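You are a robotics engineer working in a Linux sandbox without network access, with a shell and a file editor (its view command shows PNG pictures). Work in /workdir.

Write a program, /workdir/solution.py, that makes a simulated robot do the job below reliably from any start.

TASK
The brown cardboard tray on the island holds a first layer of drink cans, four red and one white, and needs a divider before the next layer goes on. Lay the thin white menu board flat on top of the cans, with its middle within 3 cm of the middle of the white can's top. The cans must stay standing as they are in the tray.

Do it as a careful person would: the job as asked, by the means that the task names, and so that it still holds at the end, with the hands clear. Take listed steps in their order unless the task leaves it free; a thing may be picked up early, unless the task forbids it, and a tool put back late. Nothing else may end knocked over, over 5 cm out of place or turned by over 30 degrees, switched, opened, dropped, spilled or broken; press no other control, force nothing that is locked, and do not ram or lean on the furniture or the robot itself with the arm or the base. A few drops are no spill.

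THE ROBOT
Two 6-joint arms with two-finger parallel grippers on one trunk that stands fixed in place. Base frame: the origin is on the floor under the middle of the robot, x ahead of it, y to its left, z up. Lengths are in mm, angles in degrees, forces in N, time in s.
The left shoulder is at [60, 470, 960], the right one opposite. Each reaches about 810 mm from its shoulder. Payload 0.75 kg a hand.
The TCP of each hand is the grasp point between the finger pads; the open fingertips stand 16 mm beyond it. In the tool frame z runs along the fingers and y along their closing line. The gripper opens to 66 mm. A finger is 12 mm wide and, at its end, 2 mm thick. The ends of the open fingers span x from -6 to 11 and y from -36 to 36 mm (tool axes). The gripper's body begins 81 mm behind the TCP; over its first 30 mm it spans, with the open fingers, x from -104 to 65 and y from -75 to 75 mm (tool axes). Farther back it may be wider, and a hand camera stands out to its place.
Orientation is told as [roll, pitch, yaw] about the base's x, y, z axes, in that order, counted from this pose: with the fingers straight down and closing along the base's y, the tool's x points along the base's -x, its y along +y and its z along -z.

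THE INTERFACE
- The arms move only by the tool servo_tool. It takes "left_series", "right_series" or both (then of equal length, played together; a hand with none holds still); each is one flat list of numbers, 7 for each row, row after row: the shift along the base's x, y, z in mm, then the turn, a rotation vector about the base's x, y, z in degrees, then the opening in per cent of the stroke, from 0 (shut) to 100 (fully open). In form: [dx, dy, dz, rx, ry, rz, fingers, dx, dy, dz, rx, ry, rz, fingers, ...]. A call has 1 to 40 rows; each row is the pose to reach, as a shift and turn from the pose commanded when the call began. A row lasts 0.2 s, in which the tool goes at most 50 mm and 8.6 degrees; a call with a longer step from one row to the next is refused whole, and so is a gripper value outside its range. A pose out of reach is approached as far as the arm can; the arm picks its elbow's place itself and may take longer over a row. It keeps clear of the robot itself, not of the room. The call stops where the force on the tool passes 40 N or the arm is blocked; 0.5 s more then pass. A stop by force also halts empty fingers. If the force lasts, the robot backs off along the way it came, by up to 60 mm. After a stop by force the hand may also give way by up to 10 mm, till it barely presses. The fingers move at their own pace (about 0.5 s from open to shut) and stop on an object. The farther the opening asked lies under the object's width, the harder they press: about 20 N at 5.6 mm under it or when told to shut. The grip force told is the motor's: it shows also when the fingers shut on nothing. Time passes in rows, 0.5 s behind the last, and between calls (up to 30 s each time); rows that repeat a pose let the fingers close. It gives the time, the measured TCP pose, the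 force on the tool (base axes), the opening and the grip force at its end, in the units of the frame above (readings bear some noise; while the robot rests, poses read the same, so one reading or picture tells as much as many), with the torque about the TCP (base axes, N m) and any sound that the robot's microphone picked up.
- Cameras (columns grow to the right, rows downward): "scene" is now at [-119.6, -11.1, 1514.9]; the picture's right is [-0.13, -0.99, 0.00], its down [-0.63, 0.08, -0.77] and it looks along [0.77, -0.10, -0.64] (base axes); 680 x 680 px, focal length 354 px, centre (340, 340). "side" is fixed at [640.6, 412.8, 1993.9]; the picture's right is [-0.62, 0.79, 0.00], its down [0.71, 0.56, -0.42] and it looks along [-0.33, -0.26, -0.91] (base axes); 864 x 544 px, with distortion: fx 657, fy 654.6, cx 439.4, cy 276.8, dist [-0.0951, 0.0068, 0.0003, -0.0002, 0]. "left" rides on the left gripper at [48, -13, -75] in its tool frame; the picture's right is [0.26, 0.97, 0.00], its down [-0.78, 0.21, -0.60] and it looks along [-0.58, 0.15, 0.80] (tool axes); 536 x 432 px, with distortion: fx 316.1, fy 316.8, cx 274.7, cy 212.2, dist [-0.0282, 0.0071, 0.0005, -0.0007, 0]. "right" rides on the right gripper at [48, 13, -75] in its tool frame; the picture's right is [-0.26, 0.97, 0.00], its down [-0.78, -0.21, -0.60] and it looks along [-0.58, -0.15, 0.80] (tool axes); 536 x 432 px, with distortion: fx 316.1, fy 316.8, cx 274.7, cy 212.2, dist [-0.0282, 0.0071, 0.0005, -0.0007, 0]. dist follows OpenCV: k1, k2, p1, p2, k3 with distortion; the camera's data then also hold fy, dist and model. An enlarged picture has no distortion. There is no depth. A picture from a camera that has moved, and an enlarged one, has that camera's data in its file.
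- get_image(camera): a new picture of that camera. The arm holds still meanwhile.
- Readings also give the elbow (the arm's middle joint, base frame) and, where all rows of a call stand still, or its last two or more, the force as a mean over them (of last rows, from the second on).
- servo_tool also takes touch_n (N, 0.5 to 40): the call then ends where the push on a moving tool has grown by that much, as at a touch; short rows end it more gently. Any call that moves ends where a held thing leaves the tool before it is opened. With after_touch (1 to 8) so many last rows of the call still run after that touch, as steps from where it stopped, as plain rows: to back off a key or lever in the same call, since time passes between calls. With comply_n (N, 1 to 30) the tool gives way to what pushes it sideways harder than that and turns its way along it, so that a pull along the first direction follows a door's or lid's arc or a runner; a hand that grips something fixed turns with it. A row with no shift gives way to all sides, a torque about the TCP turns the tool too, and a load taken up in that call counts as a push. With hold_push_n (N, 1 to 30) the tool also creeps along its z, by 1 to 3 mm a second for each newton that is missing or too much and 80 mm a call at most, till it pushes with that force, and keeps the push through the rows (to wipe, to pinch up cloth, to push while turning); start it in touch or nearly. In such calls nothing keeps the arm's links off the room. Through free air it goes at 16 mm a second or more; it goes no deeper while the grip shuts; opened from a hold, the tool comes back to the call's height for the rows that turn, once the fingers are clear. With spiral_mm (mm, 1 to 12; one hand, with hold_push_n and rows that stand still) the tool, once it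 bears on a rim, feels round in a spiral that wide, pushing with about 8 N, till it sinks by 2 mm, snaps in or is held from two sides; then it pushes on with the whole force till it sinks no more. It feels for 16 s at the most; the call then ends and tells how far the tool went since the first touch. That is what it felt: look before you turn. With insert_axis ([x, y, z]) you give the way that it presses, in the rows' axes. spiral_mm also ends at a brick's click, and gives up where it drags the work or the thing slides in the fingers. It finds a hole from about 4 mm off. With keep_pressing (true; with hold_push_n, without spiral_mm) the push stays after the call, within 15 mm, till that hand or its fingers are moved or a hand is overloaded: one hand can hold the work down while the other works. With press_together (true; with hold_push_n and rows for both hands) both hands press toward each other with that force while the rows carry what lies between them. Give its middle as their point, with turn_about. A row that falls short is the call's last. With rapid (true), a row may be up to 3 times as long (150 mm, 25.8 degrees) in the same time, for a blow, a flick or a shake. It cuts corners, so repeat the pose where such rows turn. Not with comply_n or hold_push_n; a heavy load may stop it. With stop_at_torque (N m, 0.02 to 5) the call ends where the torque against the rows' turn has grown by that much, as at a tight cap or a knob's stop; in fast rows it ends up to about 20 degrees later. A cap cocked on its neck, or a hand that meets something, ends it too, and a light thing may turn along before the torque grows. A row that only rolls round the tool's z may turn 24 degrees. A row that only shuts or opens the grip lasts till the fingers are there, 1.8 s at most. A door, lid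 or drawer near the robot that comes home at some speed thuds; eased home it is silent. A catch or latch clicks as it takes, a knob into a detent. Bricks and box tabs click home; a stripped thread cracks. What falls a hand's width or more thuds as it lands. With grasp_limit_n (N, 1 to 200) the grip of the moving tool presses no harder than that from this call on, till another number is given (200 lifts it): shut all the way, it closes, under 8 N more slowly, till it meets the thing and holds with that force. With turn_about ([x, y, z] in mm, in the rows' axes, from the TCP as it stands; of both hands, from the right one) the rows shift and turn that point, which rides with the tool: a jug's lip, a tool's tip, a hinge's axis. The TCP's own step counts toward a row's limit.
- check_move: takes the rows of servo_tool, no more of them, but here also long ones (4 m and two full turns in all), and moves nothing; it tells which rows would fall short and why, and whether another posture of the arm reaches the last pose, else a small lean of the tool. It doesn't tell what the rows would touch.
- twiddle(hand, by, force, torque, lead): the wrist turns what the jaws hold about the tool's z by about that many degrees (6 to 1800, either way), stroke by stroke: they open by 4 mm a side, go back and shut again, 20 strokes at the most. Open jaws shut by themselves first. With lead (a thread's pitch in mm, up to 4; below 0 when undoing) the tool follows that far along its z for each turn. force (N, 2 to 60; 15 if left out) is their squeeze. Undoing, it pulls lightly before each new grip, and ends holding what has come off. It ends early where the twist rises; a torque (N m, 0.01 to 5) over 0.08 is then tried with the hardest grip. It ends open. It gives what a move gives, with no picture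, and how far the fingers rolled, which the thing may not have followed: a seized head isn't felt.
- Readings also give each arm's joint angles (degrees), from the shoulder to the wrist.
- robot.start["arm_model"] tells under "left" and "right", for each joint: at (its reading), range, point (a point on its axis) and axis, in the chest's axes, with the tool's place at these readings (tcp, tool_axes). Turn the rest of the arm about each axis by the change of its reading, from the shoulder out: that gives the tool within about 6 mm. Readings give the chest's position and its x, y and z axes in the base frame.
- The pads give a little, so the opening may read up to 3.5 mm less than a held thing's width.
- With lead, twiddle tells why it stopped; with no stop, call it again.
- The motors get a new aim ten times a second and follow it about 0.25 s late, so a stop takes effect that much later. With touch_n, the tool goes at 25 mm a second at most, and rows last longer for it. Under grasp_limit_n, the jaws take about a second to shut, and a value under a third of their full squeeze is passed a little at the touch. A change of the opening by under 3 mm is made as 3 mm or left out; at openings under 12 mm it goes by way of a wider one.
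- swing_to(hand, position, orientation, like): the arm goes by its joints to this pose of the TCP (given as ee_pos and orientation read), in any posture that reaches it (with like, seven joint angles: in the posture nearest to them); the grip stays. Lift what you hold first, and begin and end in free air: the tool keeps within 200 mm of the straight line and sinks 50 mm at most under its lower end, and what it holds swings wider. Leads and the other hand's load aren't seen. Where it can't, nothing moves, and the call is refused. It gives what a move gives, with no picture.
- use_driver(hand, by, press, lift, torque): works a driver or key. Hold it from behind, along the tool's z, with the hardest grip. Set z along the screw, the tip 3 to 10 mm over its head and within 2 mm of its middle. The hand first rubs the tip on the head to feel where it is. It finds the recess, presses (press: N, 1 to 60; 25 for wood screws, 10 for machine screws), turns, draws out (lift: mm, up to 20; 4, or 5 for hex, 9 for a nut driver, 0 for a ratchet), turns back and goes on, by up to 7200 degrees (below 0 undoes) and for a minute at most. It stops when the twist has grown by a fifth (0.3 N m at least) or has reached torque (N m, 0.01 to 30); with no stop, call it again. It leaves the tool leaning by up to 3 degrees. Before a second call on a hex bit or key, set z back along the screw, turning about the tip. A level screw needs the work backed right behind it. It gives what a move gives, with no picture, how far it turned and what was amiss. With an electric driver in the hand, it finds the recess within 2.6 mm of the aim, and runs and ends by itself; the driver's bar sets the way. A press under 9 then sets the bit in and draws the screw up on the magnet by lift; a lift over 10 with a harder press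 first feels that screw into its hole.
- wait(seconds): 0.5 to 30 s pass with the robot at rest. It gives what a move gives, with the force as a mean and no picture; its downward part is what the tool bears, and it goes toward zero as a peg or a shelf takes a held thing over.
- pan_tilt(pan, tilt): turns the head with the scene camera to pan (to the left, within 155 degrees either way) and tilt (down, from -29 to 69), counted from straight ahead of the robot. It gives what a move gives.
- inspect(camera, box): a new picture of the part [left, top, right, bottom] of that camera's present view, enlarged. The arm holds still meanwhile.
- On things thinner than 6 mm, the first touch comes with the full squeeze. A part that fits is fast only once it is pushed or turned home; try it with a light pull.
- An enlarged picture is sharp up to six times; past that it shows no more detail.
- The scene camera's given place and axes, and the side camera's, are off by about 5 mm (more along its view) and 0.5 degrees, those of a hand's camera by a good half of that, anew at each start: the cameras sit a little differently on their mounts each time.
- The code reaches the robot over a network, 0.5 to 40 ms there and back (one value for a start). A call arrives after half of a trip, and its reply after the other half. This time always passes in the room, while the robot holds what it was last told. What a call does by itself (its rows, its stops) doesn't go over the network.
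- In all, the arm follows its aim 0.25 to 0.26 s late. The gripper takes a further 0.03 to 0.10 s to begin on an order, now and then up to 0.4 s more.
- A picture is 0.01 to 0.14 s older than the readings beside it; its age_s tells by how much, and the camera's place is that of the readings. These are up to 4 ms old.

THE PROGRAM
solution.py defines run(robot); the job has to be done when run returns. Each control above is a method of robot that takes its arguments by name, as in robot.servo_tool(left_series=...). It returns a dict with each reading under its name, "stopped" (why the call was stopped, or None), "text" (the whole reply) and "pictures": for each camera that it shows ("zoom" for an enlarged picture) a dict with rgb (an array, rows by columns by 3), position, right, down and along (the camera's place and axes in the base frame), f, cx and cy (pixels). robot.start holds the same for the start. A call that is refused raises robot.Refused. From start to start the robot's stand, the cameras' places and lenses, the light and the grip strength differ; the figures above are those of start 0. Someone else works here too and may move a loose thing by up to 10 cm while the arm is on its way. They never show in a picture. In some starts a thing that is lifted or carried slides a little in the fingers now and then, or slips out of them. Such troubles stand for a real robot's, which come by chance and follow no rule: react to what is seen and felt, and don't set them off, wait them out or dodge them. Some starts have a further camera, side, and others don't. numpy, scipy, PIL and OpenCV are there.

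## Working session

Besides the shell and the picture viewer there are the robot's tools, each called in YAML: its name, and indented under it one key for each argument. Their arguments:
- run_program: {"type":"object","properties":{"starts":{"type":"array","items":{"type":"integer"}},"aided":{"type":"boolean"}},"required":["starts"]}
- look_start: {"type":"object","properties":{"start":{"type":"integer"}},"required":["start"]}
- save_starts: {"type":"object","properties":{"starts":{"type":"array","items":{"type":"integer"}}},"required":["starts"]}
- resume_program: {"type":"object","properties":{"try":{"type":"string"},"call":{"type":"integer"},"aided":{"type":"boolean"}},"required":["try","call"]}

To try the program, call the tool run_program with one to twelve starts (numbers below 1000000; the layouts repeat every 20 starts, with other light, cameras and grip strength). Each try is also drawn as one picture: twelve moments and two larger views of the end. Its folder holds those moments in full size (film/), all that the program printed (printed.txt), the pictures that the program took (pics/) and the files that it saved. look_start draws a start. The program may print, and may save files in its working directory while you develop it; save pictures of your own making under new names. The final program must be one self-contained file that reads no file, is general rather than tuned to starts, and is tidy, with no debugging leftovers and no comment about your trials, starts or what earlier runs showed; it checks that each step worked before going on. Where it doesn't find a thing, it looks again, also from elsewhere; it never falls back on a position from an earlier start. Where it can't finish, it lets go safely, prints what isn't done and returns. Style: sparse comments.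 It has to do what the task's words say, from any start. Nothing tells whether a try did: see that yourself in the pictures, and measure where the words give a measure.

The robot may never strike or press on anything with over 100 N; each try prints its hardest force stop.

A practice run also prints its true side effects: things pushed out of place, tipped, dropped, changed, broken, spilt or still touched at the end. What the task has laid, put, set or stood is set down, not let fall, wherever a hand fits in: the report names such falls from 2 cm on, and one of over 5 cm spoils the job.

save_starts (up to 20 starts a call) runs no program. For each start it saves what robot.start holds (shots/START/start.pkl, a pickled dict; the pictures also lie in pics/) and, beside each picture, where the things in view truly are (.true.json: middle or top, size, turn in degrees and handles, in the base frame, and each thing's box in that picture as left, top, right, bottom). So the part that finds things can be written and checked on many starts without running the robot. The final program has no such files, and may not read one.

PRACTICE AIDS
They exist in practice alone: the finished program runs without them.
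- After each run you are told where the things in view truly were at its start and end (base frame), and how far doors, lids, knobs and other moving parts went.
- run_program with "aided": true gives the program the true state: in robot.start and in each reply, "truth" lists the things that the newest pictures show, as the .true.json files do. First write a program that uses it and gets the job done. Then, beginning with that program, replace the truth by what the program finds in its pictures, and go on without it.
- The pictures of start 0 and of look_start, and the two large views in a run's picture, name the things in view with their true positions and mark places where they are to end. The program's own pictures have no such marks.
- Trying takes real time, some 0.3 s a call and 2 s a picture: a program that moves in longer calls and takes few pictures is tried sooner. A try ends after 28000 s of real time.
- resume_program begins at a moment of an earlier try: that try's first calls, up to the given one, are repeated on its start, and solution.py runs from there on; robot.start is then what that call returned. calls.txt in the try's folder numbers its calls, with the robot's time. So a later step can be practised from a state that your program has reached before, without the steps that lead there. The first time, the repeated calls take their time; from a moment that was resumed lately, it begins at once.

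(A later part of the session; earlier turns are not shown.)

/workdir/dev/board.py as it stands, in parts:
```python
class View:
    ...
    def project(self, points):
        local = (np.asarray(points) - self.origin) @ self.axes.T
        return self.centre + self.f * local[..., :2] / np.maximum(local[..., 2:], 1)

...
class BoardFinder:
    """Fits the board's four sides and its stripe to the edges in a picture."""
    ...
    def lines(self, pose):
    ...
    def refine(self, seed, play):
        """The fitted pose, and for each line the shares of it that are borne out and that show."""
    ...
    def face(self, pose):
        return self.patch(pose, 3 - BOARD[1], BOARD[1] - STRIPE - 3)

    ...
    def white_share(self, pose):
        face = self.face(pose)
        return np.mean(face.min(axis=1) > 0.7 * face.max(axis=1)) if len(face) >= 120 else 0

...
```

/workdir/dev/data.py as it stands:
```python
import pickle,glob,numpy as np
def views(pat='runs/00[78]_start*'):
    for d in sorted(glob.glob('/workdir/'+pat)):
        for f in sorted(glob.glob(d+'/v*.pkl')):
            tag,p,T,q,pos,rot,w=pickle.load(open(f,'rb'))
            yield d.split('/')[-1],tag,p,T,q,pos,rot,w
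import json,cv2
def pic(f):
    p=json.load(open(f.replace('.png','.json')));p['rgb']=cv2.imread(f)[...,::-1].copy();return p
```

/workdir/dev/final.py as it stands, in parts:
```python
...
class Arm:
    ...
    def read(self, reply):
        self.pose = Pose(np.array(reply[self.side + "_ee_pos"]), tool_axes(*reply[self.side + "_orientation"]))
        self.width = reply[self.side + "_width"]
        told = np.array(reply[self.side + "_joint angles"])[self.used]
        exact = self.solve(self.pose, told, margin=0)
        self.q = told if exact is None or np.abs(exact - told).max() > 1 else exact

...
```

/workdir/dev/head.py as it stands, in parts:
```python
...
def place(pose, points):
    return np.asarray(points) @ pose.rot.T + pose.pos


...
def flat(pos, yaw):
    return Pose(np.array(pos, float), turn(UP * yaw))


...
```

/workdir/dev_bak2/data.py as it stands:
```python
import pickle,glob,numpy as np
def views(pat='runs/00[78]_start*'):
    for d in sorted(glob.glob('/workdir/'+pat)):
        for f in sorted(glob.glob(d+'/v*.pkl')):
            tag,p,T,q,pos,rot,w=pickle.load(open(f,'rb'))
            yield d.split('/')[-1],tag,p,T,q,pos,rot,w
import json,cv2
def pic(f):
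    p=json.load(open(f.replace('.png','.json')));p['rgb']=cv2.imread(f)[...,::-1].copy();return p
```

```bash
cd /workdir && cat dev/head.py dev/board.py
```

```text
"""Slide the menu board over the island's edge, take it by its faces and lay it on the cans."""
import itertools
from collections import namedtuple

import cv2
import numpy as np
from scipy.optimize import least_squares
from scipy.spatial.transform import Rotation

BOARD = np.array([135.0, 85.0, 2.0])  # half sizes; the yellow stripe runs along its +y side
STRIPE = 17.0
CAN_RADIUS, LID_RADIUS, CAN_TOP, TRAY_TOP = 33.0, 27.0, 126.0, 70.0
OVERHANG, BITE, FINGERTIP, STAND_OFF, HOVER = 74.0, 46.0, 16.0, 85.0, 55.0
SHUT, RELEASE, OPEN = 0.0, 82.0, 100.0
GAZES = [(0, 44), (-15, 44), (15, 44), (0, 34), (0, 54), (-35, 44), (35, 44)]
UP = np.array([0.0, 0.0, 1.0])

Pose = namedtuple("Pose", "pos rot")


class Setback(Exception):
    """A step failed; the job goes on from a fresh look."""


class Impasse(Exception):
    """The job cannot be finished."""


def turn(vector):
    return Rotation.from_rotvec(vector, degrees=True).as_matrix()


def turn_between(a, b):
    return Rotation.from_matrix(b @ a.T).as_rotvec(degrees=True)


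def angle_between(a, b):
    return np.linalg.norm(turn_between(a.rot, b.rot))


def travel(a, b):
    """The length of a move, with a degree counted as 5 mm."""
    return max(np.linalg.norm(b.pos - a.pos), 5 * angle_between(a, b))


def heading(yaw):
    yaw = np.radians(yaw)
    return np.stack([np.cos(yaw), np.sin(yaw), 0 * yaw], axis=-1)


def bearing(vector):
    return np.degrees(np.arctan2(vector[1], vector[0]))


def tilt(pose):
    return np.degrees(np.arccos(np.clip(pose.rot[2, 2], -1, 1)))


def apart(a, b):
    return np.linalg.norm(np.subtract(a, b)[..., :2], axis=-1)


def compose(a, b):
    return Pose(a.pos + a.rot @ b.pos, a.rot @ b.rot)


def invert(a):
    return Pose(-a.rot.T @ a.pos, a.rot.T)


def place(pose, points):
    return np.asarray(points) @ pose.rot.T + pose.pos


def shifted(pose, shift):
    return Pose(pose.pos + shift, pose.rot)


def backed(pose, distance):
    return shifted(pose, -distance * pose.rot[:, 2])


def flat(pos, yaw):
    return Pose(np.array(pos, float), turn(UP * yaw))


def tool_axes(roll, pitch, yaw):
    return Rotation.from_euler("xyz", [roll, pitch, yaw], degrees=True).as_matrix() @ np.diag([-1.0, 1.0, -1.0])


def rim(pose):
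    """Points along the board's sides: [side, point, xyz]."""
    corners = BOARD * [[1, 1, 0], [1, -1, 0], [-1, -1, 0], [-1, 1, 0]]
    return place(pose, np.linspace(corners, np.roll(corners, -1, 0), 13, axis=1))


def mismatch(a, b):
    return np.linalg.norm(rim(a) - rim(b), axis=-1).max()


def lack(value, wanted):
    return np.maximum(wanted - value, 0)


class View:
    def __init__(self, picture):
        self.rgb = np.ascontiguousarray(picture["rgb"][..., :3])
        self.origin = np.array(picture["position"], float)
        self.axes = np.array([picture[name] for name in ("right", "down", "along")], float)
        self.f, self.centre = picture["f"], np.array([picture["cx"], picture["cy"]]) - 0.5
        self.smooth = cv2.GaussianBlur(self.rgb.astype(np.float32), (0, 0), 0.9)

    def project(self, points):
        local = (np.asarray(points) - self.origin) @ self.axes.T
        return self.centre + self.f * local[..., :2] / np.maximum(local[..., 2:], 1)

    def on_level(self, pixels, z):
        rays = (np.asarray(pixels) - self.centre) / self.f @ self.axes[:2] + self.axes[2]
        return self.origin + rays * (z - self.origin[2]) / np.minimum(rays[..., 2:], -1e-3)


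def sample(image, pixels):
    grid = pixels.reshape(-1, pixels.shape[-2], 2).astype(np.float32)
    values = cv2.remap(image, grid, None, cv2.INTER_LINEAR, borderMode=cv2.BORDER_REPLICATE)
    return values.reshape(pixels.shape[:-1] + image.shape[2:])


def disc(size):
    return cv2.getStructuringElement(cv2.MORPH_ELLIPSE, (int(size) | 1, int(size) | 1))


def opened(mask, size):
    return cv2.morphologyEx(mask.astype(np.uint8), cv2.MORPH_OPEN, disc(size))


def level_grid(xs, ys, z):
    return np.stack(np.meshgrid(xs, ys, [z], indexing="ij"), -1)[:, :, 0]


def outlines(mask, least):
    found = cv2.findContours(mask.astype(np.uint8), cv2.RETR_EXTERNAL, cv2.CHAIN_APPROX_NONE)[0]
    return sorted((c[:, 0] for c in found if cv2.contourArea(c) > least), key=cv2.contourArea, reverse=True)


def nudged(pose, change):
    return Pose(pose.pos + change[:3], turn(change[3:]) @ pose.rot)


def around(pose):
    return [shifted(pose, [x, y, 0]) for x, y in [(0, 0), (25, 0), (-25, 0), (0, 22), (0, -22)]]


def within_reach(pose):
    return 700 < pose.pos[2] < 1300 and apart(pose.pos, 0) < 1000


class BoardFinder:
    """Fits the board's four sides and its stripe to the edges in a picture."""

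    # how readily a fit shifts (mm) and turns (degrees)
    FREE = np.array([40, 40, 40, 12, 12, 12])
    SLIDING = np.array([40, 40, 0.02, 0.01, 0.01, 12])

    def __init__(self, view):
        self.view = view
        blank = cv2.morphologyEx(view.rgb, cv2.MORPH_CLOSE, disc(0.007 * view.f))
        self.colour = cv2.GaussianBlur(blank.astype(np.float32), (0, 0), 0.9)
        self.white, value = self.colour.min(axis=2), self.colour.max(axis=2)
        self.bright = np.percentile(self.white, 98)
        self.pale = (self.white > 0.7 * value) & (self.white > 0.5 * self.bright)
        dark = (self.white > 0.65 * value) & (value < 0.55 * self.bright)
        self.hidden = cv2.dilate(opened(dark, 3), disc(3)).astype(np.float32)

    def lines(self, pose):
        x, y, z = BOARD
        eye = (self.view.origin - pose.pos) @ pose.rot
        far, near, right, left = np.where([eye[0] > x, eye[0] < -x, eye[1] < -y, eye[1] > y], -z, z)
        inner = y - STRIPE
        ends = np.array([[[x, -y, far], [x, inner, far]], [[-x, inner, near], [-x, -y, near]],
                         [[-x, -y, right], [x, -y, right]], [[x, inner, z], [-x, inner, z]],
                         [[x, y, left], [-x, y, left]]])
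        return ends[:, :1] + np.linspace(0.03, 0.97, 36)[:, None] * (ends[:, 1:] - ends[:, :1])

    def steps(self, pose, reach):
        """Edge strength across each model line: [line, point, offset]."""
        model = self.lines(pose)
        pixels = self.view.project(place(pose, model))
        along = pixels[:, -1] - pixels[:, 0]
        along /= np.linalg.norm(along, axis=1, keepdims=True)
        outward = np.c_[-along[:, 1], along[:, 0]]
        offsets = np.arange(-reach - 1, reach + 1.01, 0.5)
        grid = pixels[:, :, None] + offsets[:, None] * outward[:, None, None]
        colour = np.mean([sample(self.colour, grid + k * along[:, None, None]) for k in (-1.5, 0, 1.5)], axis=0)
        drop = colour[:, :, :-4] - colour[:, :, 4:]
        strength = colour[:, :, :-4].min(axis=3) - colour[:, :, 4:].min(axis=3)
        strength[3] = drop[3, ..., 2] - drop[3, ..., 0]
        strength[4] = np.maximum(drop[4, ..., 1], drop[4, ..., 0] - drop[4, ..., 2])
        behind = sample(self.hidden, grid[:, :, 2:-2] - 4 * outward[:, None, None]) > 0.5
        return model, pixels, outward, offsets[2:-2], np.where(behind, 0, strength), behind[:, :, 2 * reach]

    def refine(self, seed, play):
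        """The fitted pose, and for each line the shares of it that are borne out and that show."""
        pose = seed
        for reach in (16, 8, 4, 2):
            model, pixels, outward, offsets, strength, hidden = self.steps(pose, reach)
            crest = (strength >= np.roll(strength, 1, 2)) & (strength > np.roll(strength, -1, 2))
            crest[..., [0, -1]] = False
            votes = np.where(crest, np.clip(strength, 0, None), 0)
            votes = votes / (votes + 8)
            wide = np.maximum(votes, 0.8 * np.maximum(np.roll(votes, 1, 2), np.roll(votes, -1, 2)))
            ends = np.array(list(itertools.product(range(len(offsets)), repeat=2)))
            tracks = np.rint(ends[:, :1] + np.linspace(0, 1, 36) * (ends[:, 1:] - ends[:, :1])).astype(int)
            best = tracks[wide[:, np.arange(36), tracks].sum(axis=2).argmax(axis=1)]
            close = np.abs(np.arange(len(offsets)) - best[..., None]) <= 2
            pick = np.clip((votes * close).argmax(axis=2), 1, len(offsets) - 2)[..., None]
            weight = np.take_along_axis(votes * close, pick, 2)[..., 0]
            before, top, after = (np.take_along_axis(strength, pick + k, 2)[..., 0] for k in (-1, 0, 1))
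            between = 0.25 * (after - before) / np.maximum(2 * top - before - after, 1e-3)
            found = offsets[pick[..., 0]] + np.clip(between, -0.3, 0.3)
            start = pose

            def misfit(change):
                moved = self.view.project(place(nudged(start, change), model)) - pixels
                return (moved * outward[:, None]).sum(axis=2) - found

            def cost(change):
                return np.r_[(misfit(change) * weight).ravel(), change / play]

            loss = "soft_l1" if reach > 4 else "cauchy"
            change = least_squares(cost, np.zeros(6), loss=loss, f_scale=0.6, max_nfev=25).x
            pose = nudged(start, change)
        return pose, ((np.abs(misfit(change)) < 1) & (weight > 0.35)).mean(axis=1), 1 - hidden.mean(axis=1)

    def stripe_seeds(self):
        """Level poses from straight borders between white and yellow."""
        view = self.view
        found = cv2.createLineSegmentDetector(scale=0.5).detect(self.colour[..., 2].astype(np.uint8))[0]
        segments = [] if found is None else [s for s in found.reshape(-1, 2, 2) if apart(*s) > 0.1 * view.f]
        for ends in (ends[::way] for ends in segments for way in (1, -1)):
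            far, near = view.on_level(ends, view.origin[2] - 500) - view.origin
            middle = view.origin + (far + near) * BOARD[0] / apart(far, near)
            pose = compose(flat(middle, bearing(far - near)), flat([0, STRIPE - BOARD[1], -BOARD[2]], 0))
            if self.yellow_share(pose) > 0.4 and self.white_share(pose) > 0.4:
                yield pose

    def face_seeds(self):
        """Poses from the corners of pale patches."""
        x, y, z = BOARD
        face = np.array([[x, y - STRIPE, z], [x, -y, z], [-x, -y, z], [-x, y - STRIPE, z]])
        view, seen = self.view, []
        for level in self.bright * np.array([0.97, 0.9, 0.82, 0.72, 0.57]):
            mask = opened(self.pale & (self.white > level), 0.015 * view.f)
            for outline in outlines(mask, 0.008 * view.f ** 2)[:4]:
                quad = cv2.convexHull(outline)[:, 0].astype(float)
                while len(quad) > 4:
                    a, b = np.roll(quad, 1, 0) - quad, np.roll(quad, -1, 0) - quad
                    quad = np.delete(quad, np.abs(a[:, 0] * b[:, 1] - a[:, 1] * b[:, 0]).argmin(), 0)
                if len(quad) < 4 or any(np.abs(np.sort(quad, 0) - np.sort(other, 0)).max() < 5 for other in seen):
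                    continue
                seen.append(quad)
                for corners in (np.roll(quad, k, 0) for k in range(4)):
                    spots = view.on_level(corners, view.origin[2] - 500)
                    rough = flat(spots.mean(axis=0), bearing(spots[0] + spots[1] - spots[2] - spots[3]))
                    fit = least_squares(lambda c: (view.project(place(nudged(rough, c), face)) - corners).ravel(),
                                        np.zeros(6), max_nfev=25)
                    pose = nudged(rough, fit.x)
                    if np.abs(fit.fun).max() < 15 and tilt(pose) < 75 and self.yellow_share(pose) > 0.1:
                        yield pose

    def patch(self, pose, low, high):
        """The colours on a lengthwise band of the board where the arm doesn't hide it."""
        x, _, z = BOARD
        points = level_grid(np.linspace(4 - x, x - 4, 30), np.linspace(low, high, 12), z)
        pixels = self.view.project(place(pose, points))
        return sample(self.colour, pixels)[sample(self.hidden, pixels) < 0.5]

    def face(self, pose):
        return self.patch(pose, 3 - BOARD[1], BOARD[1] - STRIPE - 3)

    def stripe(self, pose):
        return self.patch(pose, BOARD[1] - STRIPE + 3, BOARD[1] - 3)

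    def tint(self, pose):
        return np.median(self.face(pose), axis=0)

    def white_share(self, pose):
        face = self.face(pose)
        return np.mean(face.min(axis=1) > 0.7 * face.max(axis=1)) if len(face) >= 120 else 0

    def yellow_share(self, pose):
        stripe = self.stripe(pose)
        if len(stripe) < 35 or len(self.face(pose)) < 120:
            return 0
        red, green, blue = (stripe / (self.tint(pose) + 1)).T
        warm = red - blue
        return np.mean((green - blue > 0.3 * warm) & (warm > 0.07 * red) & (green > 0.62 * red) & (red > 0.6))

    def yellowness(self, pose):
        _, green, blue = self.stripe(pose).T
        return np.median(green - blue)

    def judge(self, seed):
        """The fit from a seed, with the share of its visible outline that the picture bears out."""
        pose = seed
        for _ in range(2):
            pose, support, seen = self.refine(pose, self.FREE)
            share = support.sum() / max(seen.sum(), 3)
            if not 0.5 < share < 0.9:
                break
        self.log.append((pose, support, seen, share, self.yellow_share(pose), self.white_share(pose)))  #DEBUG
        sound = (support >= 0.1 + 0.2 * seen).all() and share >= 0.6 and within_reach(pose)
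        return share if sound and self.yellow_share(pose) > 0.5 and self.white_share(pose) > 0.92 else 0, pose

    def find(self, guess=None):
        best, found = 0, None
        self.log = []  #DEBUG
        near = [] if guess is None else around(guess)
        for seed in filter(within_reach, itertools.chain(near[:1], self.stripe_seeds(), self.face_seeds(), near[1:])):
            score, pose = self.judge(seed)
            if score > best:
                best, found = score, pose
            if best > 0.85:
                break
        if found is None:
            return None
        # cardboard beside the plain side can pass for the stripe
        score, twin = self.judge(compose(found, flat([0, -STRIPE, 0], 180)))
        return max([found, twin] if score else [found], key=self.yellowness)

    def track(self, guess):
        """A board at rest near a guess; one end and one side of it suffice."""
        for seed in around(guess):
            pose, support, seen = self.refine(seed, self.SLIDING)
            fixed = support[:2].max() > 0.4 and support[2:].max() > 0.4
            if fixed and (support >= 0.6 * seen - 0.15).all() and self.white_share(pose) > 0.92:
                return pose
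        return self.find(guess)

    def fingertip(self, board, hand, height=2 * BOARD[2]):
        """Where the fingers truly end, given their height over the board that they show against."""
        normal = board.rot[:, 2]
        ahead = hand.rot[:, 2] - normal * (hand.rot[:, 2] @ normal)
        near = hand.pos + FINGERTIP * ahead
        near = near + normal * ((board.pos - near) @ normal + height)
        spread = np.arange(65, -65, -1.0)
        points = near + spread[:, None, None] * ahead + spread[:, None] * np.cross(normal, ahead)
        eye = place(invert(board), self.view.origin)
        backdrop = eye + (place(invert(board), points) - eye) * (eye[2] - BOARD[2]) / (eye[2] - height)
        on_face = (np.abs(backdrop) < BOARD - 4)[..., :2].all(axis=2)
        dark = opened((sample(self.hidden, self.view.project(points)) > 0.5) & on_face, 7) > 0
        rows = np.flatnonzero(dark.any(axis=1))
        if not len(rows) or rows[0] == 0:
            return None
        end = slice(rows[0], rows[0] + 4)
        return points[end][dark[end]].mean(axis=0)
```

```bash
cd /workdir && ls runs/020_start61/pics | head -80 && cat dev/t5.py && cat dev/debug.py && sed -n 150,242p runs/020_start61/log.txt | cut -c1-160
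```

```text
000_left.json
000_left.png
000_right.json
000_right.png
000_scene.json
000_scene.png
000_side.json
000_side.png
005_scene.json
005_scene.png
006_zoom.json
006_zoom.png
010_zoom.json
010_zoom.png
020_zoom.json
020_zoom.png
023_zoom.json
023_zoom.png
027_scene.json
027_scene.png
028_zoom.json
028_zoom.png
033_zoom.json
033_zoom.png
042_zoom.json
042_zoom.png
047_scene.json
047_scene.png
048_zoom.json
048_zoom.png
053_zoom.json
053_zoom.png
063_zoom.json
063_zoom.png
068_scene.json
068_scene.png
069_zoom.json
069_zoom.png
074_zoom.json
074_zoom.png
084_zoom.json
084_zoom.png
089_scene.json
089_scene.png
090_zoom.json
090_zoom.png
095_zoom.json
095_zoom.png
105_zoom.json
105_zoom.png
108_zoom.json
108_zoom.png
111_scene.json
111_scene.png
112_zoom.json
112_zoom.png
116_zoom.json
116_zoom.png
119_zoom.json
119_zoom.png
124_zoom.json
124_zoom.png
126_zoom.json
126_zoom.png
128_zoom.json
128_zoom.png
137_scene.json
137_scene.png
138_zoom.json
138_zoom.png
142_zoom.json
142_zoom.png
145_scene.json
145_scene.png
146_zoom.json
146_zoom.png
150_zoom.json
150_zoom.png
159_zoom.json
159_zoom.png
import sys,time;sys.path.insert(0,'/workdir/dev')
from data import *
exec(open('/workdir/dev/head.py').read()+open('/workdir/dev/board.py').read())
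np.set_printoptions(precision=1,suppress=True,linewidth=160)
ims=[]
for a in sys.argv[1:]:
    f,*g=a.split(':');p=pic('/workdir/runs/'+f.replace('/','/pics/')+'_zoom.png')
    g=[float(x) for x in g[0].split(',')] if g else None
    v=View(p);F=BoardFinder(v);b=F.find(g and flat(g[:3],g[3]));print(f,b and b.pos)
    im=v.rgb.copy()
    for k,l in enumerate(sorted(F.log,key=lambda l:-l[3])[:2]):
        print('   ',l[0].pos,'t%.1f'%tilt(l[0]),l[1]*10,l[2]*10,np.array(l[3:])*10)
        if k==0:
            for x in v.project(place(l[0],F.lines(l[0]))).reshape(-1,2): cv2.circle(im,tuple(np.rint(x).astype(int)),1,(0,255,0),-1)
    m=np.dstack([F.hidden*255,F.pale*200,F.pale*200]).astype(np.uint8)
    ims.append(np.vstack([im[80:560],cv2.resize(m[80:560],None,fx=1,fy=.5)]))
cv2.imwrite('/workdir/pics/a.png',cv2.resize(np.hstack(ims),None,fx=min(1,2.4/len(ims)),fy=min(1,2.4/len(ims)),interpolation=cv2.INTER_AREA)[...,::-1])


import sys, pickle, time, traceback
np.set_printoptions(precision=1, suppress=True, linewidth=170)
_LOG = open('log.txt', 'w')
_S = dict(t=0, truth=None, n=0, tag='')
def _p(*a):
    print('%5.1f' % _S['t'], *a, file=_LOG); _LOG.flush()
def _f(x):
    if isinstance(x, Pose): return '<%s y%.1f t%.1f>' % (x.pos, bearing(x.rot[:, 0] if abs(x.rot[2, 2]) > 0.9 else x.rot[:, 2]), tilt(x))
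    if isinstance(x, Arm): return x.side
    if isinstance(x, list) and len(x) > 12: return '[%d]' % len(x)
    if isinstance(x, (tuple, list)): return '(' + ' '.join(_f(y) for y in x) + ')'
    if isinstance(x, float): return '%.1f' % x
    return str(x)
def _truth():
    return [(t['centre'], t['yaw'] + 90, t['tilt']) for t in _S['truth'] or [] if 'menu' in t['name']]
class _Spy:
    def __init__(self, r): self.r = r
    def __getattr__(self, k):
        v = getattr(self.r, k)
        if k in ('start', 'Refused'): return v
        def call(**kw):
            rep = v(**kw)
            _S['t'] = rep.get('time', _S['t']); _S['truth'] = rep.get('truth', _S['truth']); _S['rep'] = rep
            _S['n'] += 1
            if k == 'servo_tool':
                h = 'left' if 'left_series' in kw else 'right'
                snd = [x for kk, x in rep.items() if 'sound' in kk or 'hear' in kk]
                _p('   #%d' % _S['n'], h, len(kw[h + '_series']) // 7, np.array(rep[h + '_ee_pos']), 'F', np.array(rep[h + '_contact_force']), 'w', rep[h + '_width'], rep['stopped'] or '', snd or '', [str(x)[:110] for kk, x in rep.items() if 'out of reach' in kk] or '')
            if k == 'check_move': _p('   check', rep['text'][:150])
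            return rep
        return call
def _wrap(owner, name, args=False):
    g = globals()
    fn = g[name] if owner is None else getattr(owner, name)
    def w(*a, **k):
        t0 = time.process_time()
        if args: _p(name, _f([x for x in a if isinstance(x, (Pose, Arm))]))
        r = fn(*a, **k)
        if not args: _p(name, '->', _f(r), '%.1fs' % (time.process_time() - t0), _truth() if name == 'look' else '')
        return r
    if owner is None: g[name] = w
    else: setattr(owner, name, w)
for _n in ('plan_slide', 'plan_press', 'find_edge', 'find_clutter'): _wrap(None, _n)
for _n in ('look', 'cans_stayed', 'sight'): _wrap(Job, _n)
_wrap(BoardFinder, 'fingertip')
for _n in ('park', 'slide', 'touch_down', 'take', 'carry', 'lower', 'let_go'): _wrap(Job, _n, True)
_note = Job.note_cans
def _note2(self):
    r = _note(self); _p('cans', r, r and self.room.cans[0]); return r
Job.note_cans = _note2
_run = run
def run(robot):
    import builtins
    def pr(*a): _p('PRINT', *a); builtins.print(*a)
    globals()['print'] = lambda *a, **k: builtins.print(*a, **k) if k else pr(*a)
    try: _run(_Spy(robot))
    except Exception:
        traceback.print_exc(file=_LOG); _LOG.flush(); builtins.print('CRASH')
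166.1    #109 left 4 [ 302.9   69.2 1099.6] F [0.6 6.  1.8] w 0.0   
167.6    #110 left 5 [ 302.8   69.2 1099.5] F [1.  6.1 1.4] w 0.0   
167.6 let_go (left)
169.8    #111 left 5 [ 302.8   69.1 1099.6] F [-1.2  5.7 -1. ] w 54.4   
169.8 PRINT Looking again: the left arm was stopped: test: left the tool.
169.8 park ()
177.8    #112 left 37 [ 242.   486.1 1212.5] F [ 7.5 -0.7  9.6] w 54.4   
177.8 look -> <[455.7 155.5 930.4] y-0.3 t0.6> 0.2s [([452.0, 151.0, 922.0], 0.0, 0)]
177.8 cans True [ 542.   -66.  1054.9]
177.8 find_clutter -> [15] 0.0s 
177.8 slide (<[455.7 155.5 930.4] y-0.3 t0.6>)
177.8    check every row is in reach
177.8 plan_slide -> [-42.4  40.3   0. ] 0.6s 
177.8    check every row is in reach
177.8 plan_press -> (left [21] <[440.7 164.3 948.2] y-13.4 t150.0> 1.0) 0.1s 
184.1    #117 left 21 [435.3 166.1 995.6] F [-1.2  1.9  4.2] w 0.0   
184.1 look -> None 0.9s [([452.0, 151.0, 922.0], 0.0, 0)]
184.1 PRINT Looking again: the board is not where it was.
184.1 park ()
190.1    #119 left 22 [ 246.1  481.2 1218.3] F [ 8.  -0.8 11.5] w 0.0   
190.1 look -> <[455.6 155.5 930.4] y-0.3 t0.5> 0.2s [([452.0, 151.0, 922.0], 0.0, 0)]
190.1 cans True [ 542.   -66.  1054.9]
190.1 find_clutter -> [14] 0.0s 
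190.1 slide (<[455.6 155.5 930.4] y-0.3 t0.5>)
190.1    check every row is in reach
190.1 plan_slide -> [-42.4  40.3   0. ] 0.6s 
190.1    check every row is in reach
190.1 plan_press -> (left [22] <[444.8 169.5 948.3] y-63.4 t150.0> 1.0) 0.2s 
196.5    #124 left 22 [440.1 174.  999.7] F [-0.5 -0.2  5.7] w 0.0   
196.5 look -> <[455.5 155.4 930.4] y-0.3 t0.5> 0.1s [([452.0, 151.0, 922.0], 0.0, 0)]
196.5 touch_down (left <[444.8 169.5 948.3] y-63.4 t150.0>)
198.0    #126 left 4 [445.4 169.1 970. ] F [ 1.4 -0.8  6.3] w 0.0   
199.1    #127 left 3 [445.3 168.7 964.9] F [ 1.5 -0.3  5.9] w 0.0   
200.2    #128 left 3 [445.1 168.7 959.5] F [ 2.1 -1.3  6.8] w 0.0   
201.2    #129 left 2 [445.  168.6 953.3] F [ 1.  -0.5  6.7] w 0.0   
202.3    #130 left 3 [445.2 168.3 946. ] F [ 1.6 -0.4  5.1] w 0.0   
203.5    #131 left 3 [446.  167.4 944.7] F [ 0.3  0.7 10.3] w 0.0   
204.6    #132 left 3 [447.3 166.4 944.4] F [-0.4 -0.5 14. ] w 0.0   
204.6 look -> <[458.1 153.2 930.4] y-0.3 t0.5> 0.1s [([454.0, 148.0, 922.0], 0.0, 0)]
206.7    #134 left 7 [401.4 208.4 944.3] F [11.7 -7.2  4.6] w 0.0   
206.7 look -> <[412.4 195.4 930.4] y-0.3 t0.5> 0.1s [([409.0, 191.0, 922.0], 0.0, 0)]
208.8    #136 left 7 [ 401.1  211.4 1001.2] F [ 1.6 -0.3 -8.6] w 0.0   
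208.8 park ()
213.6    #137 left 21 [ 241.4  482.7 1218.1] F [ 6.  -1.1  2.9] w 0.0   
213.6 look -> <[410.5 197.  930.5] y-0.2 t0.5> 0.1s [([407.0, 192.0, 922.0], 0.0, 0)]
213.6 cans True [ 542.   -66.  1054.9]
213.6 find_clutter -> [15] 0.0s 
213.6    check every row is in reach
222.9    #141 left 39 [305.3 210.  979.1] F [-1.  -2.4  5. ] w 0.0   
222.9 look -> <[410.4 197.  930.5] y-0.2 t0.5> 0.1s [([407.0, 192.0, 922.0], 0.0, 0)]
222.9 fingertip -> [325.8 210.  979.1] 0.0s 
222.9 sight -> [4.8 3.  0. ] 0.1s 
225.0    #143 left 7 [217.3 228.9 989.1] F [ -0.4 -10.1 -10.1] w 0.0   
226.7    #144 left 6 [216.1 234.4 934.5] F [0.8 0.9 6.7] w 65.9   
227.5    #145 left 1 [217.8 231.8 930.9] F [0.7 6.9 7.4] w 65.9   
227.5 look -> <[410.6 197.  930.5] y-0.2 t0.5> 0.2s [([407.0, 192.0, 922.0], 0.0, 0)]
227.5 take (left <[301.  217.2 932.7] y-10.2 t89.6> <[410.5 197.  930.5] y-0.2 t0.5>)
230.0    #147 left 9 [300.6 217.1 931.3] F [-3.2  6.2  6.5] w 65.9   
231.9    #148 left 5 [300.7 216.2 929.4] F [-3.1  5.8  5.6] w 3.2   
231.9 look -> <[410.5 196.8 935.3] y-0.2 t0.8> 0.1s [([407.0, 192.0, 927.0], 0.0, 1)]
231.9 fingertip -> [314.4 213.3 940.6] 0.0s 
231.9 carry (left <[ 542.   -66.  1056.9] y3.8 t0.0>)
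233.5    #150 left 4 [301.1 216.6 958.3] F [  1.6  -8.2 -13.6] w 3.2   
233.5 look -> <[410.7 197.1 965.2] y-0.2 t0.6> 0.1s [([407.0, 192.0, 957.0], 0.0, 1)]
236.6    #152 left 12 [ 301.5  214.2 1102. ] F [-0.5 -2.9 -9.3] w 3.2   
236.6 look -> <[ 409.6  195.3 1114.6] y0.3 t0.9> 0.2s [([407.0, 192.0, 1106.0], 0.0, 1)]
242.4    #154 left 25 [ 433.8  -54.5 1082.4] F [-7.2 19.7 -1.1] w 2.9   
242.4 look -> <[ 541.2  -66.1 1092.6] y4.2 t1.0> 0.2s [([539.0, -70.0, 1085.0], 4.0, 1)]
242.4 cans_stayed -> True 0.0s 
242.4 lower (left <[ 542.   -66.  1056.9] y3.8 t0.0>)
243.4    #156 left 1 [ 435.1  -55.  1078.6] F [  4.  -12.7   1.6] w 2.9   
243.4 look -> <[ 542.6  -67.5 1087.8] y3.8 t0.4> 0.2s [([540.0, -71.0, 1080.0], 4.0, 1)]
244.8    #158 left 3 [ 434.   -52.8 1060.2] F [ 1.7 -2.1  4.3] w 2.9   
244.8 look -> <[ 540.7  -65.4 1069.9] y3.6 t0.4> 0.8s [([539.0, -69.0, 1061.0], 4.0, 1)]
246.6    #160 left 2 [ 434.8  -53.  1053.5] F [-2.   4.8  3. ] w 2.9   
246.6 look -> <[ 541.3  -65.4 1063.4] y3.6 t0.4> 0.2s [([540.0, -69.0, 1054.0], 4.0, 1)]
247.7    #162 left 2 [ 434.8  -52.4 1048.6] F [-2.4  8.4  3.1] w 2.9   
247.7 look -> <[ 541.6  -64.6 1058.5] y3.8 t0.3> 1.0s [([540.0, -68.0, 1049.0], 4.0, 1)]
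249.7    #164 left 2 [ 435.2  -52.2 1047.4] F [ 1.8 -1.1  5. ] w 2.9   
249.7 look -> <[ 541.6  -64.1 1058. ] y3.9 t0.2> 0.2s [([540.0, -68.0, 1049.0], 4.0, 1)]
249.7 let_go (left)
252.7    #166 left 5 [ 435.2  -52.2 1047.3] F [0.3 1.9 0.5] w 53.6   
253.6    #167 left 2 [ 418.8  -50.8 1047.3] F [  8.2 -22.3  -3.7] w 53.6   
254.7    #168 left 3 [ 401.7  -46.6 1049.8] F [  8.1 -21.1  -3.7] w 53.6   
256.1    #169 left 4 [ 375.2  -45.1 1048.1] F [  6.2 -21.   -3.6] w 53.6   
257.4    #170 left 4 [ 351.2  -43.1 1048.1] F [  4.7 -20.   -3.8] w 53.6   
257.4 park ()
265.5    #171 left 37 [ 239.7  487.5 1221.7] F [ 7.1 -0.6 12.1] w 53.6   
265.5 look -> <[ 541.5  -64.1 1057. ] y3.9 t0.6> 0.9s [([540.0, -68.0, 1048.0], 4.0, 0)]
265.5 cans False False
265.5 cans_stayed -> True 0.0s 
265.5 find_clutter -> [14] 0.0s 
265.5 PRINT The board lies flat on the cans, 2 mm from the white can's middle.
```

```bash
cd /workdir && cat > dev/t16.py <<'EOF'
import sys,time;sys.path.insert(0,'/workdir/dev')
from data import *
exec(open('/workdir/dev/head.py').read()+open('/workdir/dev/board.py').read())
np.set_printoptions(precision=2,suppress=True,linewidth=160)
ims=[]
for a in sys.argv[1:]:
    f,*g=a.split(':');p=pic('/workdir/runs/'+f.replace('/','/pics/')+'_zoom.png')
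    g=[float(x) for x in g[0].split(',')]
    v=View(p);F=BoardFinder(v);guess=flat(g[:3],g[3])
    pose,support,seen=F.refine(guess,F.SLIDING)
    print(f,pose.pos,support,seen,F.white_share(pose),len(F.face(pose)),F.bright)
    im=v.rgb.copy()
    for x in v.project(place(pose,F.lines(pose))).reshape(-1,2): cv2.circle(im,tuple(np.rint(x).astype(int)),1,(0,255,0),-1)
    m=np.dstack([F.hidden*255,F.pale*200,F.pale*200]).astype(np.uint8)
    ims.append(np.vstack([im[80:560],cv2.resize(m[80:560],None,fx=1,fy=.5)]))
cv2.imwrite('/workdir/pics/a.png',cv2.resize(np.hstack(ims),None,fx=min(1,2.6/len(ims)),fy=min(1,2.6/len(ims)),interpolation=cv2.INTER_AREA)[...,::-1])
EOF
python3 dev/t16.py 020_start61/042:641.5,227.6,931.7,1 020_start61/063:641,228,931.7,1.7 020_start61/084:644,228,931.7,1.7 020_start61/142:455.7,155.5,930.4,-0.3
```

```text
020_start61/042 [643.79 226.46 931.7 ] [0.86 1.   1.   0.44 0.31] [0.86 1.   1.   0.53 0.78] 0.99581589958159 239 209.61337
020_start61/063 [643.8 226.9 931.7] [0.78 1.   1.   0.47 0.58] [1.   1.   1.   0.53 0.61] 0.9166666666666666 252 208.92407
020_start61/084 [646.47 226.12 931.7 ] [0.56 1.   1.   0.33 0.44] [0.94 1.   1.   0.81 0.69] 0.8397212543554007 287 209.4223
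020_start61/142 [454.96 155.45 930.4 ] [0.36 1.   0.92 0.5  0.69] [0.75 1.   1.   0.5  0.72] 0.9129032258064517 310 210.89275
```

View /workdir/pics/a.png

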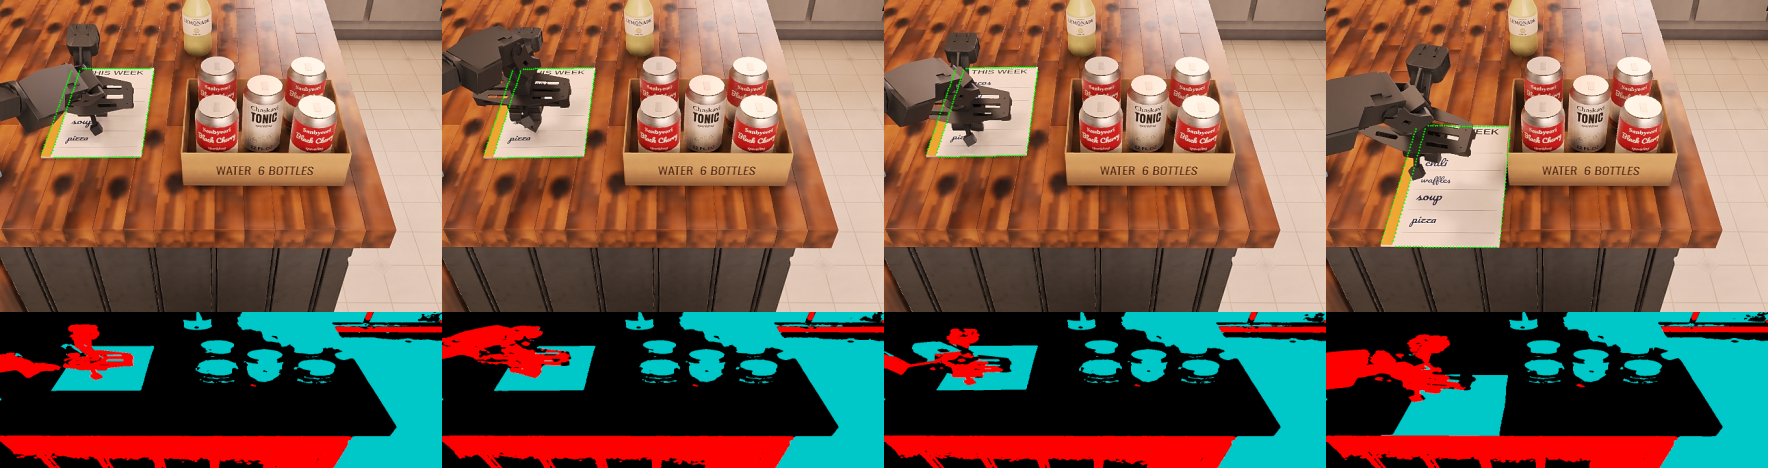

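```bash
cd /workdir && ls dev && cat dev/data.py && for f in dev/t1[0-5].py dev/t[1-46-9].py; do echo "== $f"; head -c 600 $f; echo; done
```

```text
arm.py
arm_old.py
board.py
data.py
debug.py
exp.py
final.py
head.py
job.py
moved.py
plan.py
probe.py
scene.py
slip.py
t1.py
t10.py
t11.py
t12.py
t13.py
t14.py
t15.py
t16.py
t2.py
t3.py
t4.py
t5.py
t6.py
t7.py
t8.py
t9.py
tb.py
import pickle,glob,numpy as np
def views(pat='runs/00[78]_start*'):
    for d in sorted(glob.glob('/workdir/'+pat)):
        for f in sorted(glob.glob(d+'/v*.pkl')):
            tag,p,T,q,pos,rot,w=pickle.load(open(f,'rb'))
            yield d.split('/')[-1],tag,p,T,q,pos,rot,w
import json,cv2
def pic(f):
    p=json.load(open(f.replace('.png','.json')));p['rgb']=cv2.imread(f)[...,::-1].copy();return p
== dev/t10.py
import sys,time,pickle;sys.path.insert(0,'/workdir/dev')
from data import *
exec(open('/workdir/dev/final.py').read())
np.set_printoptions(precision=0,suppress=True,linewidth=160)
class R:
    def check_move(self,**k): return {"text":"every row is in reach"}
rng=np.random.default_rng(int(sys.argv[1]))
for n in sys.argv[2:]:
    d='/workdir/runs/'+n
    rb=R();rb.start=pickle.load(open('shots/0/start.pkl','rb'));arms=[Arm(rb,s) for s in('left','right')]
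    fz=sorted(glob.glob(d+'/pics/*_zoom.png'))[0];fw=sorted(glob.glob(d+'/pics/*_scene.png'))[1]
    v=View(pic(fz));F=BoardFinder(v);b0=F.find
== dev/t11.py
import sys,time,pickle;sys.path.insert(0,'/workdir/dev')
from data import *
exec(open('/workdir/dev/final.py').read())
np.set_printoptions(precision=0,suppress=True,linewidth=200)
class R: pass
d='/workdir/runs/010_start11'
rb=R();rb.start=pickle.load(open('shots/0/start.pkl','rb'));arms=[Arm(rb,s) for s in('left','right')]
fz=sorted(glob.glob(d+'/pics/*_zoom.png'))[0];fw=sorted(glob.glob(d+'/pics/*_scene.png'))[1]
v=View(pic(fz));F=BoardFinder(v);b0=F.find();tb=b0.pos[2]-2
room=Room(tb,*find_edge(v,tb,b0.pos));room.set_cans(find_cans(v,tb));room.set_clutter(find_clutter(View(pic(fw)),tb,F.tin
== dev/t12.py
import sys,time,re;sys.path.insert(0,'/workdir/dev')
from data import *
exec(open('/workdir/dev/head.py').read()+open('/workdir/dev/board.py').read())
np.set_printoptions(precision=1,suppress=True,linewidth=160)
cases=['013_start29/037:411.4,253.4,913,-1.5','013_start30/039:368,239.6,913,0.4','013_start31/009:466.6,116,923.3,-0.6','013_start32/032:437.7,172.5,911,0.3','013_start34/034:542.2,94.9,915,-0.2']
rng=np.random.default_rng(0)
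for a in cases:
    f,g=a.split(':');g=[float(x) for x in g.split(',')];F=BoardFinder(View(pic('/workdir/runs/'+f.replace('/','/pics/')+'_zoom.png')))
    T=flat
== dev/t13.py
import sys,re,pickle;sys.path.insert(0,'/workdir/dev')
from data import *
exec(open('/workdir/dev/final.py').read())
np.set_printoptions(precision=0,suppress=True,linewidth=160)
class R: pass
rb=R();rb.start=pickle.load(open('shots/0/start.pkl','rb'));arms={s:Arm(rb,s) for s in('left','right')}
print(arms['left'].pivots[:2])
out=[]
for f in sorted(glob.glob('/workdir/runs/01[01235]_*/log.txt')):
    L=open(f).read().split('\n')
    for i,l in enumerate(L):
        m=re.search(r' take \((\w+) <\[(.*?)\] y(\S+) t(\S+)>',l)
        if not m or abs(float(m.group(4))-90)>3: continue
        a=arms[
== dev/t14.py
import re,glob,numpy as np
np.set_printoptions(precision=0,suppress=True,linewidth=160)
A=lambda s:np.array(s.split(),float)
rows={}
for f in sorted(glob.glob('/workdir/runs/01[0123568]_*/log.txt')):
    L=open(f).read().split('\n');take=None
    for i,l in enumerate(L):
        m=re.search(r' take \((\w+) <\[(.*?)\] y(\S+) t(\S+)>',l)
        if m: take=m if abs(float(m.group(4))-90)<3 else None
        m=re.search(r'fingertip -> \[(.*?)\]',l)
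        if m and take:
            h=A(re.search(r'\[(.*?)\]',L[i-2]).group(1));y=np.radians(float(take.group(3)))
            e=A(m.group(1))-h-16*np.
== dev/t15.py
import re,glob,sys,numpy as np
np.set_printoptions(precision=0,suppress=True,linewidth=160)
A=lambda s:np.array(s.split(),float)
for f in sorted(glob.glob('/workdir/runs/%s_*/log.txt'%sys.argv[1])):
    T=open(f).read();L=T.split('\n');out=[];edge=A(re.search(r'find_edge -> \(\[(.*?)\]',T).group(1))[0];take=None
    for i,l in enumerate(L):
        m=re.search(r'sight -> \[(.*?)\]',l)
        if m: out.append('sight %s'%A(m.group(1))[:2]);s=A(m.group(1));take=None
        m=re.search(r' take \((\w+) <\[(.*?)\] y(\S+) t(\S+)>',l)
        if m: take=m;out.append(m.group(1))
        m=re.search(r
== dev/t1.py
import sys,time;sys.path.insert(0,'/workdir/dev')
from data import *
exec(open('/workdir/dev/head.py').read()+open('/workdir/dev/board.py').read()+open('/workdir/dev/scene.py').read())
np.set_printoptions(precision=2,suppress=True,linewidth=160)
for r,tag,p,T,q,pos,rot,w in views():
    if tag!='first': continue
    v=View(p);b=BoardFinder(v).find();z=b.pos[2]-2
    t0=time.time();L=find_lids(v,z);t1=time.time();e=find_edge(v,z,b.pos);t2=time.time()
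    c=find_cans(v,z)
    print(r,[(round(float(l[1]),2),round(float(l[2]),2)) for l in L][:8],None if c is None else c[0]-b.pos, e[0][0]-b.pos[0],
== dev/t2.py
import pickle,glob,numpy as np
np.set_printoptions(precision=2,suppress=True,linewidth=160)
rows={j:[] for j in range(6)}
for d in sorted(glob.glob('/workdir/runs/008_start*')):
    L=[l for l in pickle.load(open(d+'/left.pkl','rb')) if l[2] is not None]
    for a,b in zip(L,L[1:]):
        if np.abs(b[3]-b[0]).max()>8 or abs(b[5][2]-942)<6 or abs(a[5][2]-942)<6: continue
        da=a[3]-(a[1][-2] if len(a[1])>1 else a[0]);db=b[3]-b[0];da=a[3]-a[0]
        dl=(b[2]-b[3])-(a[2]-a[3]);piv=b[4]
        com=(piv[4]+b[5])/2
        out=(piv[4]-piv[0])*[1,1,0];out/=np.linalg.norm(out)
        for j 
== dev/t3.py
import sys,time,pickle;sys.path.insert(0,'/workdir/dev')
from data import *
exec(open('/workdir/dev/head.py').read()+open('/workdir/dev/board.py').read()+open('/workdir/dev/scene.py').read())
np.set_printoptions(precision=1,suppress=True,linewidth=160)
ims=[]
for r,tag,p,T,q,pos,rot,w in views():
    if tag!='shut': continue
    t=[t for t in T if 'menu' in t['name']][0]
    v=View(p);F=BoardFinder(v);b=F.find()
    tip=pos+16*rot[:,2];tip[2]=b.pos[2]+4
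    a=heading(bearing(rot[:,2]));s=np.cross(UP,a)
    g=tip+np.arange(45,-45,-.5)[:,None,None]*a+np.arange(45,-45,-.5)[None,:,None]*s
    px=v
== dev/t4.py
import sys,time,pickle;sys.path.insert(0,'/workdir/dev')
from data import *
exec(open('/workdir/dev/final.py').read())
np.set_printoptions(precision=1,suppress=True,linewidth=160)
class R: pass
for r,tag,p,T,q,pos,rot,w in views('runs/00[78]_start[0-3]'):
    if tag!='first': continue
    rb=R();rb.start=pickle.load(open('shots/%s/start.pkl'%r.split('start')[1],'rb'))
    arms=[Arm(rb,s) for s in('left','right')]
    v=View(p);b=BoardFinder(v).find();tb=b.pos[2]-2
    room=Room(tb,*find_edge(v,tb,b.pos));room.set_cans(find_cans(v,tb));room.set_clutter(find_clutter(View(rb.start['pictures']['sc
== dev/t6.py
import sys,time;sys.path.insert(0,'/workdir/dev')
from data import *
exec(open('/workdir/dev/head.py').read()+open('/workdir/dev/board.py').read())
np.set_printoptions(precision=1,suppress=True,linewidth=160)
import re
n=0;bad=[];wrong=[];first=0;T=0
for d in sorted(glob.glob('/workdir/runs/'+sys.argv[1])):
    looks=[l for l in open(d+'/log.txt') if ' look -> ' in l]
    for f,l in zip(sorted(glob.glob(d+'/pics/*_zoom.png')),looks):
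        t=time.time();F=BoardFinder(View(pic(f)));b=F.find();T+=time.time()-t;n+=1
        name=f.split('/')[-3]+'/'+f.split('/')[-1][:3]
        if b is None: ba
== dev/t7.py
import sys,time;sys.path.insert(0,'/workdir/dev')
from data import *
exec(open('/workdir/dev/head.py').read()+open('/workdir/dev/board.py').read())
np.set_printoptions(precision=1,suppress=True,linewidth=160)
for f in sys.argv[1:]:
    p=pic('/workdir/runs/'+f.replace('/','/pics/')+'_zoom.png');v=View(p);F=BoardFinder(v);F.log=[]
    print(f,v.f)
    for name in('stripe_seeds','face_seeds'):
        for s in getattr(F,name)():
            sc,b=F.judge(s);l=F.log[-1];print('  ',name,s.pos,round(bearing(s.rot[:,0])),np.array(F.paint(s)),'->',b.pos,round(tilt(b)),l[1]*10,np.array(l[3:])*10)

== dev/t8.py
import sys,time,pickle;sys.path.insert(0,'/workdir/dev')
from data import *
exec(open('/workdir/dev/final.py').read())
np.set_printoptions(precision=0,suppress=True,linewidth=160)
ims=[]
for d in sorted(glob.glob('/workdir/runs/01[01]_*')):
    fz=sorted(glob.glob(d+'/pics/*_zoom.png'))[0];fw=sorted(glob.glob(d+'/pics/*_scene.png'))[1]
    v=View(pic(fz));F=BoardFinder(v);b=F.find();tb=b.pos[2]-2
    room=Room(tb,*find_edge(v,tb,b.pos));room.set_cans(find_cans(v,tb));w=View(pic(fw));room.set_clutter(find_clutter(w,tb,F.tint(b)),b)
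    print(d[19:],[np.r_[t-b.pos,r].astype(int).tolist() for t,r
== dev/t9.py
import sys,time,pickle;sys.path.insert(0,'/workdir/dev')
from data import *
exec(open('/workdir/dev/final.py').read())
np.set_printoptions(precision=0,suppress=True,linewidth=160)
ims=[]
for n in ['010_start15','011_start17','011_start77784','010_start14']:
    d='/workdir/runs/'+n
    fz=sorted(glob.glob(d+'/pics/*_zoom.png'))[0];fw=sorted(glob.glob(d+'/pics/*_scene.png'))[1]
    v=View(pic(fz));F=BoardFinder(v);b=F.find();w=View(pic(fw))
    white=np.median(F.patch(b,-85,68),0)
    c=w.project(b.pos).astype(int);s=np.s_[c[1]-130:c[1]+70,c[0]-180:c[0]+120]
    bal=w.smooth/white*220
    h,sa,
```

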